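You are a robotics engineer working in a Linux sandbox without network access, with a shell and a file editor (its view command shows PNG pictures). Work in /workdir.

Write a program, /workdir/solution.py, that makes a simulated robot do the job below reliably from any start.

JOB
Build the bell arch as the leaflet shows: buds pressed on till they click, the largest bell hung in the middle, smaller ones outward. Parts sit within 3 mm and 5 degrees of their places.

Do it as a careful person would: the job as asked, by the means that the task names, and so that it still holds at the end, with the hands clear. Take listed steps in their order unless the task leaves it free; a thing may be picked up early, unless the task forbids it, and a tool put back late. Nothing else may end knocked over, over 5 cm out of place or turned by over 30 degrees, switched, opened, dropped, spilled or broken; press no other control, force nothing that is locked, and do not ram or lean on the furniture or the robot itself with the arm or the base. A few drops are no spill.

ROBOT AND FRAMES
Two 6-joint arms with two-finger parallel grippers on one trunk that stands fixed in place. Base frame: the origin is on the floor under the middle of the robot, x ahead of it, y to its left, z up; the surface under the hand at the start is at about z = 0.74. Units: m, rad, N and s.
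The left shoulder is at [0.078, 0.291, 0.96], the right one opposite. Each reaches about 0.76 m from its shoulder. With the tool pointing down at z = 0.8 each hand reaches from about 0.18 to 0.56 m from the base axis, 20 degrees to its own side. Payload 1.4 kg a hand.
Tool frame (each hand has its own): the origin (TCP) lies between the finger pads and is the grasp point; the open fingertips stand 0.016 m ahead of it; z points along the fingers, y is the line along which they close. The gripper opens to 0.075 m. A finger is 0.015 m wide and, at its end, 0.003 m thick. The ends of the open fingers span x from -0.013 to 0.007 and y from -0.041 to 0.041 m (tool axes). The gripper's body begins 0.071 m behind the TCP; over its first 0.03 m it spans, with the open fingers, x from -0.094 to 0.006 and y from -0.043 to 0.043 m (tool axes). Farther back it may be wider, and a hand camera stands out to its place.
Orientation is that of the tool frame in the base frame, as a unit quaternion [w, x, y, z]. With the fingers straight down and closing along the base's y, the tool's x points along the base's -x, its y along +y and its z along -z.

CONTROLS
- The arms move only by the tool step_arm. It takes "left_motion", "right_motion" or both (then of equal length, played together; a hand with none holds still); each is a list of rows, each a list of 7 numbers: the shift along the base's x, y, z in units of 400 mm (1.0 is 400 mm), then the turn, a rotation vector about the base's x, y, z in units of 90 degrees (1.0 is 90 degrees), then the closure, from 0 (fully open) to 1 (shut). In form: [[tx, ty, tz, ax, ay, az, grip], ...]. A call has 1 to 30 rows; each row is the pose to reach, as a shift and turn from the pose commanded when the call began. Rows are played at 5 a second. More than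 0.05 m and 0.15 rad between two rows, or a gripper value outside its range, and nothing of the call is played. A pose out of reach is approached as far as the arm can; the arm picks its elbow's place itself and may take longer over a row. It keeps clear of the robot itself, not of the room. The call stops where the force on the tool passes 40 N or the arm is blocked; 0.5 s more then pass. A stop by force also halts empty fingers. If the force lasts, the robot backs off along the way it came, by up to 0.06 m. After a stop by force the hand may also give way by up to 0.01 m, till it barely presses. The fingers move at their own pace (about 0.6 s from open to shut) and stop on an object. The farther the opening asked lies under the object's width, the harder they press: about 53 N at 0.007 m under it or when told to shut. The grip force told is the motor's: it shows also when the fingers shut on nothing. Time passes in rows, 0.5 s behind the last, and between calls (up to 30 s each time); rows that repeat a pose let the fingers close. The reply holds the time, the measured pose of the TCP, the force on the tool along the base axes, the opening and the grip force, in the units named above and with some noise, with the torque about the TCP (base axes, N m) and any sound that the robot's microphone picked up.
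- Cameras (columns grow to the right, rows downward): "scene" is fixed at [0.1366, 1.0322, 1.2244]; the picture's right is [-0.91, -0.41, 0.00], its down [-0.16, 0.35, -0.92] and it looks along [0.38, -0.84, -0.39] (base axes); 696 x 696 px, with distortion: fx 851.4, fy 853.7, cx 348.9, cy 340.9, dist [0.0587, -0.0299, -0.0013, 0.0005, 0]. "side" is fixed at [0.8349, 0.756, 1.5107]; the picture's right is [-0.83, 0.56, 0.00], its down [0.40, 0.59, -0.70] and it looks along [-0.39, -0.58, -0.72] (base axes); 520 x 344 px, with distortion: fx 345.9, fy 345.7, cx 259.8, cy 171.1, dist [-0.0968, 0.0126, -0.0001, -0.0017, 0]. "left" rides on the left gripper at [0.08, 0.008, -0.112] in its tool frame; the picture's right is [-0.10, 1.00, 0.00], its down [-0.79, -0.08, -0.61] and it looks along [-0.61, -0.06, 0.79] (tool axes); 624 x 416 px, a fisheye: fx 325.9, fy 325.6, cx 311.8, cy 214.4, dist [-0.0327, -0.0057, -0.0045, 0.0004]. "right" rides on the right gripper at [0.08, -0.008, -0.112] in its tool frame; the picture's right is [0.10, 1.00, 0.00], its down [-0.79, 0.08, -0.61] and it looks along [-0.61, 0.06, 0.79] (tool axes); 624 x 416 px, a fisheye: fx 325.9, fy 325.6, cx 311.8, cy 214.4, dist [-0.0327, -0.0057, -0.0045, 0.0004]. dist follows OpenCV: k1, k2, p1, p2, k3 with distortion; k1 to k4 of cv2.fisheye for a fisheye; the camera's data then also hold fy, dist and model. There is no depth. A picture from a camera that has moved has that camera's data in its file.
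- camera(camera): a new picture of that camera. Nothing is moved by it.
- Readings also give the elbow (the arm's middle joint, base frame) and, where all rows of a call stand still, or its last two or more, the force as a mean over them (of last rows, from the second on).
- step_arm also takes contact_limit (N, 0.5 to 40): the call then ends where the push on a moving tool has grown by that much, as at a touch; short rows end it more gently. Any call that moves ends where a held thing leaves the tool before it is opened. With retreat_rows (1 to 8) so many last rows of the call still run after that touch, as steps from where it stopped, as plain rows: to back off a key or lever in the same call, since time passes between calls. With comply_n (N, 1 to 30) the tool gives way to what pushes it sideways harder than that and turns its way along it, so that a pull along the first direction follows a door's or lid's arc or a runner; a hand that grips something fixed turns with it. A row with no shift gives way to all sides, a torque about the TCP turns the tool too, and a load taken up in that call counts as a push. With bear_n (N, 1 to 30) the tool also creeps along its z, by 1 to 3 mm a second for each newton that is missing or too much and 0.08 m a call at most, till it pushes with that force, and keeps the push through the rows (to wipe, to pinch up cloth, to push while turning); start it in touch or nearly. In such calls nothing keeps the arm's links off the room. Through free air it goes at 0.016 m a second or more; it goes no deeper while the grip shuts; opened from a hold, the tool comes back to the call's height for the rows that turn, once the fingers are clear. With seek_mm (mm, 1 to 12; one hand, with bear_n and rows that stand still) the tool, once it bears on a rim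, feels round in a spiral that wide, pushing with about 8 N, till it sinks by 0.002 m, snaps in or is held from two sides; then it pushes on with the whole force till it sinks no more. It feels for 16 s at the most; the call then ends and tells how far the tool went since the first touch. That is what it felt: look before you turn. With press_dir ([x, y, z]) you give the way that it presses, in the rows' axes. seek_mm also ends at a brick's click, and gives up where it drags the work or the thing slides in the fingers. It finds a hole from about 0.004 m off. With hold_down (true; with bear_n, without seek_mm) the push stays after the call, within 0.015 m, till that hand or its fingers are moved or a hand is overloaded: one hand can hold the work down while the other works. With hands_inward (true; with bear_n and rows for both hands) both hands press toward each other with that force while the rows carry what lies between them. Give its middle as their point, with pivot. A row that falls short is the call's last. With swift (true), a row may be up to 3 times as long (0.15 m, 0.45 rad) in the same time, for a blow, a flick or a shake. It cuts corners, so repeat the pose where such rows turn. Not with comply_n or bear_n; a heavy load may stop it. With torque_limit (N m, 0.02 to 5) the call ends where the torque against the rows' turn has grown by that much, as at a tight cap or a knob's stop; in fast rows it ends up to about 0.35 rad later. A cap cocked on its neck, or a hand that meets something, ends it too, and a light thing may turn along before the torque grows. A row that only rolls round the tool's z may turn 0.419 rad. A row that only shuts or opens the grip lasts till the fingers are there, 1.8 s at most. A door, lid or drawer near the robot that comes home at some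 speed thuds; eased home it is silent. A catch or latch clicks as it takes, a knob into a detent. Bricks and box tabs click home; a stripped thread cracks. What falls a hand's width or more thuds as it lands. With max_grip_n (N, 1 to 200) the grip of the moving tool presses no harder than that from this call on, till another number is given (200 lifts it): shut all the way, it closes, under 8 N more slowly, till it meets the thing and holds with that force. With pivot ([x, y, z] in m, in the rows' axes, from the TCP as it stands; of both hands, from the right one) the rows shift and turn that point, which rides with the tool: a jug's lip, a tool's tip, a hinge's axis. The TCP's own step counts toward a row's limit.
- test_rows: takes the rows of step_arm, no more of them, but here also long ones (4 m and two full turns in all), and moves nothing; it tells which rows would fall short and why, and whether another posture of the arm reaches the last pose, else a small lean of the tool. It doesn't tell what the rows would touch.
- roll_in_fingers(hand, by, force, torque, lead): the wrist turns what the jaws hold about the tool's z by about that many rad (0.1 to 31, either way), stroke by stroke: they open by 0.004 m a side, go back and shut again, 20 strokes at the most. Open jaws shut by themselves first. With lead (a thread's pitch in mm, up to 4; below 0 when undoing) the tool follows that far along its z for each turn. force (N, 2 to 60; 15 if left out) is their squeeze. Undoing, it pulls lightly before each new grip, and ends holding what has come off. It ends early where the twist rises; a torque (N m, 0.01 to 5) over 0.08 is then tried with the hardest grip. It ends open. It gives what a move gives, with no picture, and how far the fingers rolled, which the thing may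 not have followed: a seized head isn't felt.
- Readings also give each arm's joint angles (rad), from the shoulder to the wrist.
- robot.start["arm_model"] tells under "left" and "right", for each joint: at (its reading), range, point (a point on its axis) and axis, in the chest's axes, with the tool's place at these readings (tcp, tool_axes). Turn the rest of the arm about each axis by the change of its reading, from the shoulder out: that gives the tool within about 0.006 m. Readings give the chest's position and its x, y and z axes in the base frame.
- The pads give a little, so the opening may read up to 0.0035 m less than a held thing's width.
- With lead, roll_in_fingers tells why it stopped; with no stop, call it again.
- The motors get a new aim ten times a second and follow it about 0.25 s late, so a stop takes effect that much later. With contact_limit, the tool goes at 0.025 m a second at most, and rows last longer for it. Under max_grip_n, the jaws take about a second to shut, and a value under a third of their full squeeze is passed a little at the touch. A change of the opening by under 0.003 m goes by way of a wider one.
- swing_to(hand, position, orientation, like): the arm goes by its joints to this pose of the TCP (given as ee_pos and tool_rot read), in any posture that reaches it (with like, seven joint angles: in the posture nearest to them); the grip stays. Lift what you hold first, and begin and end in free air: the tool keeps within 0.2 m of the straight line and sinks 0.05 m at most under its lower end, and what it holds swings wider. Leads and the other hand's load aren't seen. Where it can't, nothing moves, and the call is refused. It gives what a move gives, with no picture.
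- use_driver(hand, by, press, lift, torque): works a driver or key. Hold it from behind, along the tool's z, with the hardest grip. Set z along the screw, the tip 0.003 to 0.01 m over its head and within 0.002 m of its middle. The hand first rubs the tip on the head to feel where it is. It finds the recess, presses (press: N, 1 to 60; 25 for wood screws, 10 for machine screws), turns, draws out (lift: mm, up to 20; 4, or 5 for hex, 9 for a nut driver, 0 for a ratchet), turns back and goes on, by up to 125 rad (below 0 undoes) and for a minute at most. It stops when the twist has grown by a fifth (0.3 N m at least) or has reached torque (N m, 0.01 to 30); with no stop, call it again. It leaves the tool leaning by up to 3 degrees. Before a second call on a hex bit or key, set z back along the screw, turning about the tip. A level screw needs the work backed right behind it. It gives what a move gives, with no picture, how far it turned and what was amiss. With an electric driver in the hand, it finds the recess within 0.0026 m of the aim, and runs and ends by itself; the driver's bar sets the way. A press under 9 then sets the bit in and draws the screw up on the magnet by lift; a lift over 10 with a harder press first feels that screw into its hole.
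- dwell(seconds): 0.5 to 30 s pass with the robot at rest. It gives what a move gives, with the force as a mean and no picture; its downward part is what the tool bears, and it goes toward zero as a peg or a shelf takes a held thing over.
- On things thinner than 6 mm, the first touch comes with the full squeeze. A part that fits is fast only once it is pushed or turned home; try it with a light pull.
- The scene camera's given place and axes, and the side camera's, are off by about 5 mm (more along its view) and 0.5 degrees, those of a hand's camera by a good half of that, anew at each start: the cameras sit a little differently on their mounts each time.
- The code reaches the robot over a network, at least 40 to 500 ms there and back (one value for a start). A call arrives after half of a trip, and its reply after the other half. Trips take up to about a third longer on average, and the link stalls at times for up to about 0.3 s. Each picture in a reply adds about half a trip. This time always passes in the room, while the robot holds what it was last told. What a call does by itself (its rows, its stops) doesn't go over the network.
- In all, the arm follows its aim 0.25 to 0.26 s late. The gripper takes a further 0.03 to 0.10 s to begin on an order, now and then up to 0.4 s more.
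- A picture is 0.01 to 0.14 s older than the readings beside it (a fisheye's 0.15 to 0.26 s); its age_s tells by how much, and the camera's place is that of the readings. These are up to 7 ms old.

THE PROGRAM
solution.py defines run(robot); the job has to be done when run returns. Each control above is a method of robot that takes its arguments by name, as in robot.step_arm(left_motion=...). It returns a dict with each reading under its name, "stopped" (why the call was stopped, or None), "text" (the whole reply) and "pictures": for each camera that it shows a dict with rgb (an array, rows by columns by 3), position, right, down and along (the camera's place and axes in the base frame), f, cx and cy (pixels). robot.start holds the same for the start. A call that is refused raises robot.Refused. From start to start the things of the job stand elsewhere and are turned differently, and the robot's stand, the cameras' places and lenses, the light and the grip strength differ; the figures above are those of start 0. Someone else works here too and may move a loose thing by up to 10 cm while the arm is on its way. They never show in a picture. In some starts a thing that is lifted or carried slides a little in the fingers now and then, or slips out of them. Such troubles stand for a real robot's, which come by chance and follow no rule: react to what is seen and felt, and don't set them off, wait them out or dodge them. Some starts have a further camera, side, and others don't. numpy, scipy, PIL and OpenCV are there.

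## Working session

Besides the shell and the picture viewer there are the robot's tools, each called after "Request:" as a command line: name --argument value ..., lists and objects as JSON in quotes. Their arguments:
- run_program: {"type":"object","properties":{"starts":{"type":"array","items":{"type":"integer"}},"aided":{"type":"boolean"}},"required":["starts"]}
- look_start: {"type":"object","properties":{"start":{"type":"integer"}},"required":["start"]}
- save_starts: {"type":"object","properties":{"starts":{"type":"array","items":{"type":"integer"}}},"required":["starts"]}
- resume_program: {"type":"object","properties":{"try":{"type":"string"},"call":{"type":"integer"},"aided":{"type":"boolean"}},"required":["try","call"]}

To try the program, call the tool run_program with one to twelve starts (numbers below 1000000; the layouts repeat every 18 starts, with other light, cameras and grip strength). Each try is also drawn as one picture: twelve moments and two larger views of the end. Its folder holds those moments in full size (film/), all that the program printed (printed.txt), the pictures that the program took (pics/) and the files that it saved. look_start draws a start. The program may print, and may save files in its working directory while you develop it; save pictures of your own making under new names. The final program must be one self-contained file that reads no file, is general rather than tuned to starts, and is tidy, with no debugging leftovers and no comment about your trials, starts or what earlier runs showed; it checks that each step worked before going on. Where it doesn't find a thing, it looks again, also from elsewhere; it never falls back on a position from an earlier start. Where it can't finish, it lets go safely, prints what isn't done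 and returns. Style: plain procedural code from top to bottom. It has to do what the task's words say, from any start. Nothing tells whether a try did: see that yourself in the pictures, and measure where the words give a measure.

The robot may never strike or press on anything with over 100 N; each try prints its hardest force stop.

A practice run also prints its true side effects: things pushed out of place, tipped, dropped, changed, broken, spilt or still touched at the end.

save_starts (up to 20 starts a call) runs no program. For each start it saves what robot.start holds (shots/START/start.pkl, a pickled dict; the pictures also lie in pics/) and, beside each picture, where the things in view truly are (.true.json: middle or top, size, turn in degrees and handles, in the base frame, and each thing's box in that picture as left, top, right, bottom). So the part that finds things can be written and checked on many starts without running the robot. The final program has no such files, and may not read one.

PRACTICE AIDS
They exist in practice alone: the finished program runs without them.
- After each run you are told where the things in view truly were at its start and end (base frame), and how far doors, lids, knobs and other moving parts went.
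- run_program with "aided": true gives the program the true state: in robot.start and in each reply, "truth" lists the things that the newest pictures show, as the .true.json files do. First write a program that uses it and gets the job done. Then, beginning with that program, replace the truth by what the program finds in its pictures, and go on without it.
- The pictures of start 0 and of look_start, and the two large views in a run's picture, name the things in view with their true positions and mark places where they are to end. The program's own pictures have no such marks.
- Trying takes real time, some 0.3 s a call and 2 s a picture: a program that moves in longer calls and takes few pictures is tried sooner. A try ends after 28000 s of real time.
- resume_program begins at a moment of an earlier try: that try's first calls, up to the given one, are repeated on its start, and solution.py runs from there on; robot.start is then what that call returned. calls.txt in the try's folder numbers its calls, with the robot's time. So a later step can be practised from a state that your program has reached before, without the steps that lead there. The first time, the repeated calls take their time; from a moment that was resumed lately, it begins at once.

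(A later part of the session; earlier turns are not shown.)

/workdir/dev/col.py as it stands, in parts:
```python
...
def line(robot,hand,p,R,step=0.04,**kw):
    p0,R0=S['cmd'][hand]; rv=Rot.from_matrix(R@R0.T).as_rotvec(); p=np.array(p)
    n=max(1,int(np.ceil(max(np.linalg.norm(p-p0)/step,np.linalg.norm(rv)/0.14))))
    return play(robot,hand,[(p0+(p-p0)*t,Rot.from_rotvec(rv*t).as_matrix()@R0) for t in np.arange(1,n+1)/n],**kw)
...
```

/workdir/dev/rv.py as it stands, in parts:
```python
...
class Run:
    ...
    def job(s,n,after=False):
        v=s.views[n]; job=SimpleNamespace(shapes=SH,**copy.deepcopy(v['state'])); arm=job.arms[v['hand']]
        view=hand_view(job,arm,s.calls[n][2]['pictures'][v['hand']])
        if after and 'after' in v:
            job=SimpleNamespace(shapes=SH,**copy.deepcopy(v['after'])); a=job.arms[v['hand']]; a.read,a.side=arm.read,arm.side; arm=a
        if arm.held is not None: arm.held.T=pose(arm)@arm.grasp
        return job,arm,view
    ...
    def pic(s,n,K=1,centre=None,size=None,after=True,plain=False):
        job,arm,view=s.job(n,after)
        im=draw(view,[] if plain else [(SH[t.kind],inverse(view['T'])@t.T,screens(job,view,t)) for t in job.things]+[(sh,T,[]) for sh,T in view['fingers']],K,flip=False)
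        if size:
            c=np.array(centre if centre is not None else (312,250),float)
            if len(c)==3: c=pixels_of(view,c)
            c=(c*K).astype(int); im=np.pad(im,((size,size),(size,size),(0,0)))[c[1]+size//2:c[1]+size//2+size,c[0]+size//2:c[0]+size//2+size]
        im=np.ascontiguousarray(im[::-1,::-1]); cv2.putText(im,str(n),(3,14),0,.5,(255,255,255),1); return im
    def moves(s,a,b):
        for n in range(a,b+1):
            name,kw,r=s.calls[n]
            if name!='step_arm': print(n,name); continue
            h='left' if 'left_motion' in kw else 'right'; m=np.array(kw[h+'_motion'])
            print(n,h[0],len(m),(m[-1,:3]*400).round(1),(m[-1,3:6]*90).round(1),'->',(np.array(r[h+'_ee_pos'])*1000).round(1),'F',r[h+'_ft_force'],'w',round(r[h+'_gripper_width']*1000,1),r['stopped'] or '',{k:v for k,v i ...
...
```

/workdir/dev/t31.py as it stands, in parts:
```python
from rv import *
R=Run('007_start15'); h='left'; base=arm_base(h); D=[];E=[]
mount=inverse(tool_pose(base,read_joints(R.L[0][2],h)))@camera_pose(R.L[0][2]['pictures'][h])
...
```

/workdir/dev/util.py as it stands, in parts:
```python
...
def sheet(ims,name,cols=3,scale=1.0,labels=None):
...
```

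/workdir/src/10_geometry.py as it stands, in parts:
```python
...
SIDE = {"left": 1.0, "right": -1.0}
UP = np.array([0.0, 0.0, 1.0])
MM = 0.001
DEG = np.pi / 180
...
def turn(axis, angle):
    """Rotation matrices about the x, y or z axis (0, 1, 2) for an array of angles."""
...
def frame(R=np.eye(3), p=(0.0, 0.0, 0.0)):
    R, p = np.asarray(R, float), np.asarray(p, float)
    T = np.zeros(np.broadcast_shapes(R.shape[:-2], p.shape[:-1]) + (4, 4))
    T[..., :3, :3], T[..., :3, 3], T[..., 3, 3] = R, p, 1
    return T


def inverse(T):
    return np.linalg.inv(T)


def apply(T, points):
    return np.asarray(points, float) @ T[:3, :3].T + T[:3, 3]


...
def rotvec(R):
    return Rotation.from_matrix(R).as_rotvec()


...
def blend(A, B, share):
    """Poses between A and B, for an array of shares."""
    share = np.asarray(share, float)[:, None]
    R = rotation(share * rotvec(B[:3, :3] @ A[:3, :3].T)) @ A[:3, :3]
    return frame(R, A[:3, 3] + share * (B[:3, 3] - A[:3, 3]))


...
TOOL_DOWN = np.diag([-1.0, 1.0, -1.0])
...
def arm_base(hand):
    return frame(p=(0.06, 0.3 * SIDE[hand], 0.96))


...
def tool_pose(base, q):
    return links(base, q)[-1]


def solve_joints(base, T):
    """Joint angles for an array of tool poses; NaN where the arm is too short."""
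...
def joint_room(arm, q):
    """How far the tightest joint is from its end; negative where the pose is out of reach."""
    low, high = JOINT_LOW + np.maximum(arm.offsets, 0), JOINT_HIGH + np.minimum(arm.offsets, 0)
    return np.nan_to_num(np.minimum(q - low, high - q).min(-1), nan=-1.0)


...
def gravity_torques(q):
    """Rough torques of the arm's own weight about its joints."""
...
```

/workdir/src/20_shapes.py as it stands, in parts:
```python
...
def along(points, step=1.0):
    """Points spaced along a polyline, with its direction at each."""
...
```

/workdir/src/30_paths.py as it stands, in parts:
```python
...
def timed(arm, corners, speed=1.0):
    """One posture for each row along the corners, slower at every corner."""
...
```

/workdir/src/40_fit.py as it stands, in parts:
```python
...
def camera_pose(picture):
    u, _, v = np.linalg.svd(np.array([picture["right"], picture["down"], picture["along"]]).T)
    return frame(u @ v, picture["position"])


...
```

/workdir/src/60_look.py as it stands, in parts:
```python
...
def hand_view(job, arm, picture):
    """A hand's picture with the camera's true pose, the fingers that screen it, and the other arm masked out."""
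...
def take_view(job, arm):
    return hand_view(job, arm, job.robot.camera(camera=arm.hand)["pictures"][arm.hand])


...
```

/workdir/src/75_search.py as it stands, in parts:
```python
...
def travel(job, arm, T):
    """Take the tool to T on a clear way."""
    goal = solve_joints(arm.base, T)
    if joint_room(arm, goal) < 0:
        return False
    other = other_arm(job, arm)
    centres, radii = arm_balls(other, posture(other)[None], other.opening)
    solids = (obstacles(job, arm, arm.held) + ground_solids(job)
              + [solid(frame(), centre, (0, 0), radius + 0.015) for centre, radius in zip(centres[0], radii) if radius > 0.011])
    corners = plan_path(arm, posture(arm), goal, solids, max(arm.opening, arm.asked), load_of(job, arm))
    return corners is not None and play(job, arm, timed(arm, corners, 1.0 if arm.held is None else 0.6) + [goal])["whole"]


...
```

View /workdir/tmp/a.png

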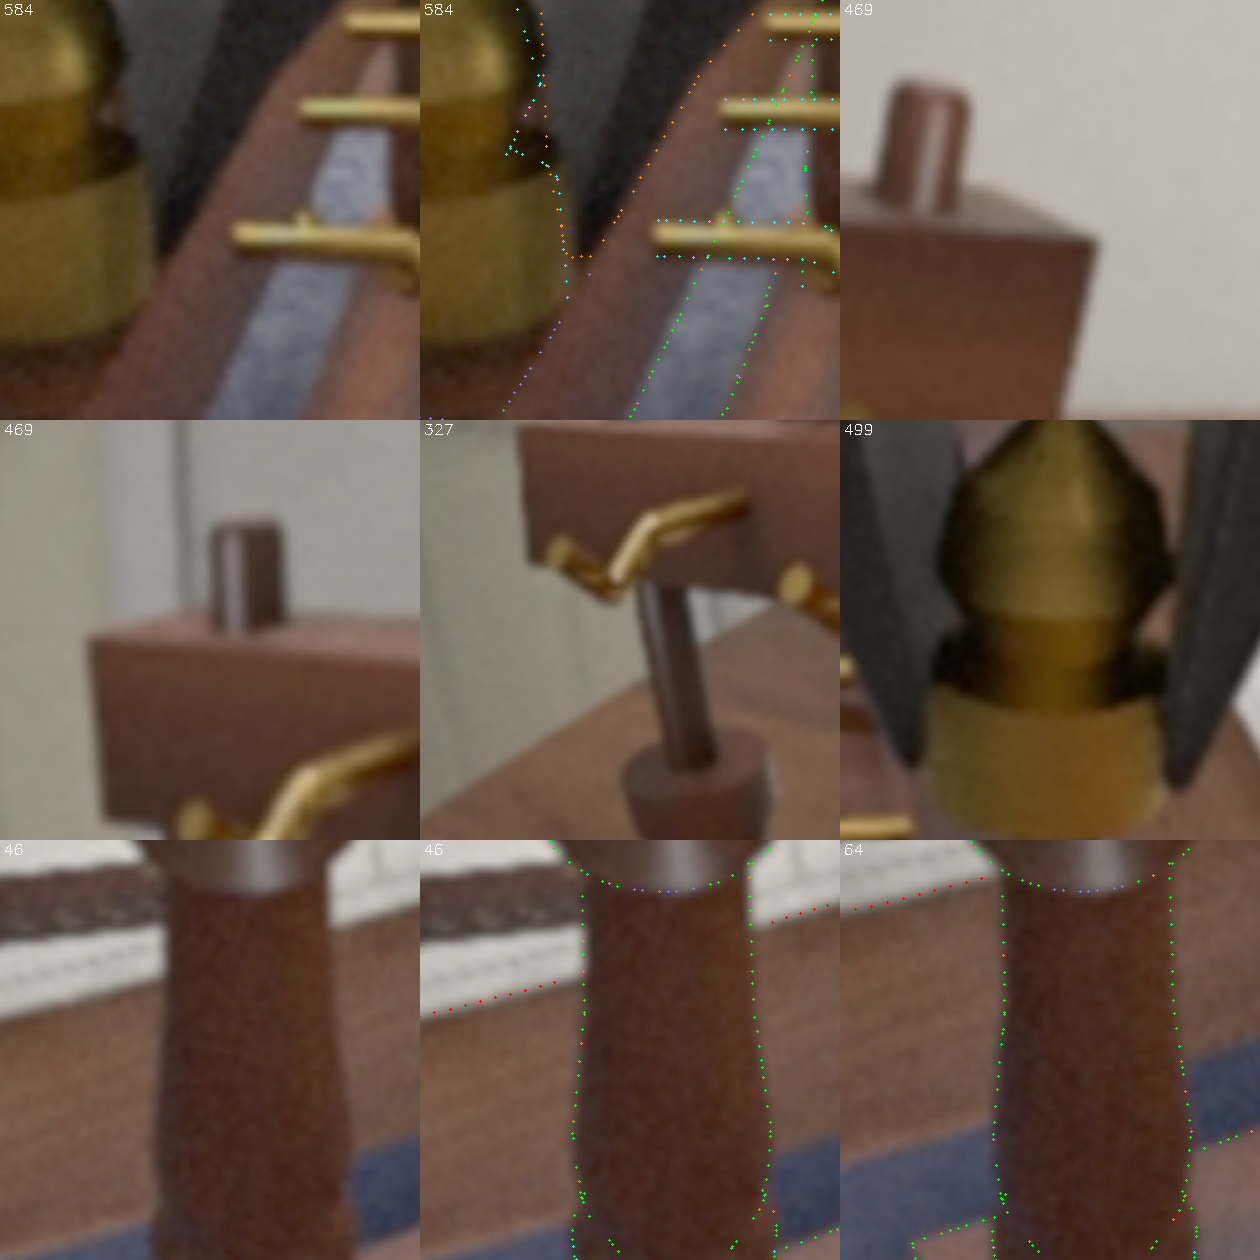

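```bash
cd /workdir && cat > src/50_arm.py <<'E'


# ---------------------------------------------------------------- driving an arm
# A joint rests short of its command by its friction, and its link lies off its reading by an offset,
# by a sag under the arm's weight and by the play of its gear. The readings are true near the ready posture.
# Shoulder and elbow stick and then jump, so fine corrections are left to the other joints.

FRICTION, DROOP = np.array([0.33, 1.2, 1.0, 0.8, 0.7, 0.7]) * DEG, np.array([0, -0.1, -0.15, -0.2, 0, 0]) * DEG
SCATTER, RESTING_LAG = np.array([0.12, 0.35, 0.3, 0.12, 0.08, 0.15]) * DEG, FRICTION * [2, 0.75, 0.75, 2, 2, 2]
GEAR_PLAY = np.array([0.15, 0.03, 0.05, 0.06, 0.08, 0.08]) * DEG
USUAL_OFFSETS, USUAL_SAG = np.array([0, 0.21, -0.1, -0.87, 0, 0]) * DEG, np.array([0, 0.03, 0.24, 0.25, 0.8, 0]) * DEG
READY = solve_joints(frame(), frame(TOOL_DOWN, (0.24, 0, 0.02)))
ERROR_SPREAD = np.r_[np.array([0.4, 0.25, 0.5, 3, 1.2, 2.2]) * DEG, 1.3 * MM, 1.0 * MM, 0.6 * MM, 0.3 * DEG, 1.0 * DEG]
FULL_OPENING, TCP = 0.075, np.zeros(3)


def slopes(base, q, point=TCP):
    """How a point of the tool shifts and how the tool turns with each joint."""
    now, near = tool_pose(base, q), tool_pose(base, q + 1e-4 * np.eye(6))
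    return np.c_[near[:, :3, :3] @ point + near[:, :3, 3] - apply(now, point), rotvec(near[:, :3, :3] @ now[:3, :3].T)].T / 1e-4


def misfit(T, aim, point=TCP):
    return np.r_[apply(aim, point) - apply(T, point), rotvec(aim[:3, :3] @ T[:3, :3].T)]


def read_joints(reply, hand):
    """The joint angles, whose own readings are coarse, refined by the reading of the tool's pose."""
    q, s = reply[hand + "_joint angles"], SIDE[hand]
    q = np.array([-s * q[0], q[1], q[3], q[4], s * (q[5] - np.pi / 2), s * q[6]])
    T = frame(Rotation.from_quat(np.roll(reply[hand + "_tool_rot"], -1)).as_matrix(), reply[hand + "_ee_pos"])
    weights = np.repeat([12.0, 1.0], 3)
    slope = weights[:, None] * slopes(arm_base(hand), q)
    return q + np.linalg.solve(slope.T @ slope + np.eye(6), slope.T @ (weights * misfit(tool_pose(arm_base(hand), q), T)))


def with_errors(arm, errors):
    """A copy of the arm with these joint offsets, shift of the base and extra sag of the wrist."""
    shift = (tool_pose(frame(), READY) - tool_pose(frame(), READY + errors[:6]))[:3, 3] + errors[6:9] + 0.0052 * UP
    base = frame(turn(1, -1.0 * DEG), arm_base(arm.hand)[:3, 3] + shift)
    return SimpleNamespace(**dict(vars(arm), base=base, offsets=USUAL_OFFSETS + errors[:6], sag=USUAL_SAG + np.r_[0, 0, 0, errors[9:], 0]))


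def new_arm(reply, hand):
    read, picture = read_joints(reply, hand), reply["pictures"][hand]
    grey = picture["rgb"][360:400, 260:360].mean((0, 1))
    mount = inverse(tool_pose(arm_base(hand), read)) @ camera_pose(picture)
    arm = SimpleNamespace(hand=hand, cast=grey / grey.mean(), mount=mount, told_mount=mount, read=read, command=read, side=np.zeros(6),
                          asked=FULL_OPENING, opening=reply[hand + "_gripper_width"], force=np.zeros(3), heard="", held=None)
    return with_errors(arm, np.zeros(len(ERROR_SPREAD)))


def link_angles(arm, read, side):
    return read + arm.offsets + arm.sag * gravity_torques(read) - GEAR_PLAY * side


def posture(arm):
    return link_angles(arm, arm.read, arm.side)


def pose(arm):
    return tool_pose(arm.base, posture(arm))


def play_side(side, change):
    return np.clip(side + change / GEAR_PLAY, -1, 1)


def commands(arm, postures, touching):
    """The joint commands under which the links pass through these postures, none too far from the one before."""
    start, side, lag = posture(arm), arm.side, arm.command - arm.read - DROOP
    aims, before, lead = [arm.command], start, np.clip(lag, -RESTING_LAG, RESTING_LAG)
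    for q in postures:
        way = np.sign(q - before) * (np.abs(q - before) > 0.02 * DEG)
        kept = (way * lag > 0.5 * FRICTION) * (1.0 if touching else np.exp(-np.abs(q - start) / (1.5 * DEG)))
        side, lead = np.where(way, way, side), np.where(way, kept * lag + (1 - kept) * way * FRICTION, lead)
        read, before = q, np.where(way, q, before)
        for _ in range(3):
            read = read + q - link_angles(arm, read, side)
        step = misfit(*tool_pose(frame(), [aims[-1], read + DROOP + lead]))
        count = int(max(np.linalg.norm(step[:3]) / 0.046, np.linalg.norm(step[3:]) / 0.142)) + 1
        aims += list(np.linspace(aims[-1], read + DROOP + lead, count + 1)[1:])
    return np.array(aims[1:])


def motion_rows(arm, aims):
    start, T = tool_pose(frame(), arm.command), tool_pose(frame(), aims)
    return np.c_[(T[:, :3, 3] - start[:3, 3]) / 0.4, rotvec(T[:, :3, :3] @ start[:3, :3].T) / (np.pi / 2),
                 np.full(len(T), np.clip(1 - arm.asked / FULL_OPENING, 0, 1))].tolist()


def take_readings(arm, reply, aims, whole, touching):
    """Follow the joints' friction and play through the commands that were played."""
    read = read_joints(reply, arm.hand)
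    if not whole:
        aims = aims[:np.argmin(np.abs(aims - read).max(1))]
    guess, run = arm.read, np.zeros(6)
    for aim in aims - DROOP:
        change = np.clip(guess, aim - FRICTION, aim + FRICTION) - guess
        guess, run = guess + change, np.where(change * run < 0, 0, run) + change
        arm.side = play_side(arm.side, change)
    travelled = np.abs(run) > 2.5 * DEG
    arm.side = np.where(travelled, arm.side, play_side(arm.side, read - guess))
    lag = aims[-1] - read - DROOP if whole else np.zeros(6)
    if whole and not touching:
        lag = np.clip(lag + 0.2 * travelled * (np.sign(run) * FRICTION - lag), -2.5 * FRICTION, 2.5 * FRICTION)
    arm.read, arm.command, arm.opening = read, read + DROOP + lag, reply[arm.hand + "_gripper_width"]
    arm.force, arm.heard = np.array(reply[arm.hand + "_ft_force"]), arm.heard + " " + reply.get("heard", "")


def play(job, arm, postures, touching=False, **options):
    """Take the arm through these postures, one a row. False if it was stopped. When touching, it keeps up its push."""
    aims = commands(arm, postures, touching)
    for first in range(0, len(aims), 30):
        reply = job.robot.step_arm(**{arm.hand + "_motion": motion_rows(arm, aims[first:first + 30])}, **options)
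        whole = not reply["stopped"] and not any(" hand " in key for key in reply)
        take_readings(arm, reply, aims[first:first + 30], whole, touching or first + 30 < len(aims))
        if not whole:
            return False
    return True


def set_fingers(job, arm, opening, **options):
    arm.asked = opening
    return play(job, arm, [posture(arm)], **options)


def glide(job, arm, T, step=0.008, touching=False):
    """Take the tool to T in a straight line."""
    miss = misfit(pose(arm), T)
    count = int(max(np.linalg.norm(miss[:3]), 0.2 * np.linalg.norm(miss[3:])) / step) + 1
    rows = [q for q in solve_joints(arm.base, blend(pose(arm), T, np.r_[1:count + 1, count] / count)) if joint_room(arm, q) > -0.02]
    return play(job, arm, rows or [posture(arm)], touching)


def settle(job, arm, T, tolerance, points=(TCP,), hover=None):
    """Bring some points of the tool to where they lie in T, stirring as few joints as will do.

    With hover, they are to stay about so far above, on the arc that the shoulder alone will lower them along.
    """
    for _ in range(6 if tolerance < 0.001 else 3):
        q, miss, slope = posture(arm), [], []
        for point in points:
            weights, moves = np.diag([1, 1, 1, 0.03, 0.03, 0.03]), slopes(arm.base, q, point)
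            if hover:
                weights[:3, 2] = np.r_[-moves[:2, 1] / moves[2, 1], 0.1]
            miss.append(weights @ misfit(pose(arm), T, point) + 0.1 * (hover or 0) * np.eye(6)[2])
            slope.append(weights @ moves)
        if all(np.linalg.norm(part[:3]) < tolerance and np.linalg.norm(part[3:]) < max(tolerance, 0.0007) for part in miss):
            return
        miss, slope = np.concatenate(miss), np.vstack(slope)
        best, change = np.linalg.norm(miss), None
        for joints in (list(some) for count in range(1, 7) for some in combinations(range(6), count)):
            steps = np.linalg.solve(slope[:, joints].T @ slope[:, joints] + 1e-5 * np.eye(len(joints)), slope[:, joints].T @ miss)
            left = np.linalg.norm(np.r_[miss - slope[:, joints] @ steps, 0.6 * (np.linalg.norm(slope, axis=0) * SCATTER)[joints]])
            if left < best:
                best, change = left, np.eye(6)[:, joints] @ steps
        if change is None or not play(job, arm, timed(arm, [q, q + change], 0.5)):
            return


def sink(job, arm, point, height):
    """Lower a point of the tool toward this height by the shoulder alone. Returns how far it stays above."""
    q = posture(arm)
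    change = np.eye(6)[1] * (height - apply(pose(arm), point)[2]) / slopes(arm.base, q, point)[2, 1]
    play(job, arm, q + np.array([0.3, 0.55, 0.8, 1, 1])[:, None] * change, touching=True)
    return apply(pose(arm), point)[2] - height
E
python - <<'E'
p='src/60_look.py'; s=open(p).read()
s=s.replace('''    return hand_view(job, arm, job.robot.camera(camera=arm.hand)["pictures"][arm.hand])
''','''    """A new picture. The camera's place in it also tells how far the arm has crept since its last reading."""
    picture = job.robot.camera(camera=arm.hand)["pictures"][arm.hand]
    base = arm_base(arm.hand)
    crept = misfit(tool_pose(base, arm.read), camera_pose(picture) @ inverse(arm.told_mount))
    if np.linalg.norm(crept[:3]) > 0.0005:
        arm.read = arm.read + np.linalg.lstsq(slopes(base, arm.read), crept, rcond=0.01)[0]
    return hand_view(job, arm, picture)
''')
open(p,'w').write(s)
p='src/75_search.py'; s=open(p).read()
s=s.replace(' + [goal])["whole"]',' + [goal])')
open(p,'w').write(s)
E
cd dev; python - <<'E'
from rv import *
R=Run('007_start15'); h='left'; base=arm_base(h); E=[]
mount=inverse(tool_pose(base,read_joints(R.L[0][2],h)))@camera_pose(R.L[0][2]['pictures'][h])
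for n,(name,kw,r) in R.calls.items():
    if name=='step_arm' and h+'_motion' in kw: T=tool_pose(base,read_joints(r,h))
    if name=='camera' and h in r['pictures']: E.append(misfit(T,camera_pose(r['pictures'][h])@inverse(mount))*np.repeat([1000,1/DEG],3))
E=np.array(E); print(np.median(E,0),1.48*np.median(np.abs(E-np.median(E,0)),0),np.sort(np.linalg.norm(E[:,:3],axis=1))[::4])
R=Run('007_start9'); sheet([R.pic(n,1) for n in (159,161,165,167)],'a',2,1)
E
```

```text
[-0.1   0.54 -0.68 -0.02 -0.03  0.04] [0.47 0.74 0.32 0.05 0.04 0.03] [0.25 0.54 0.69 0.77 0.81 0.9  0.96 1.13 1.26 1.42 1.76 1.92 2.12 2.27]
```

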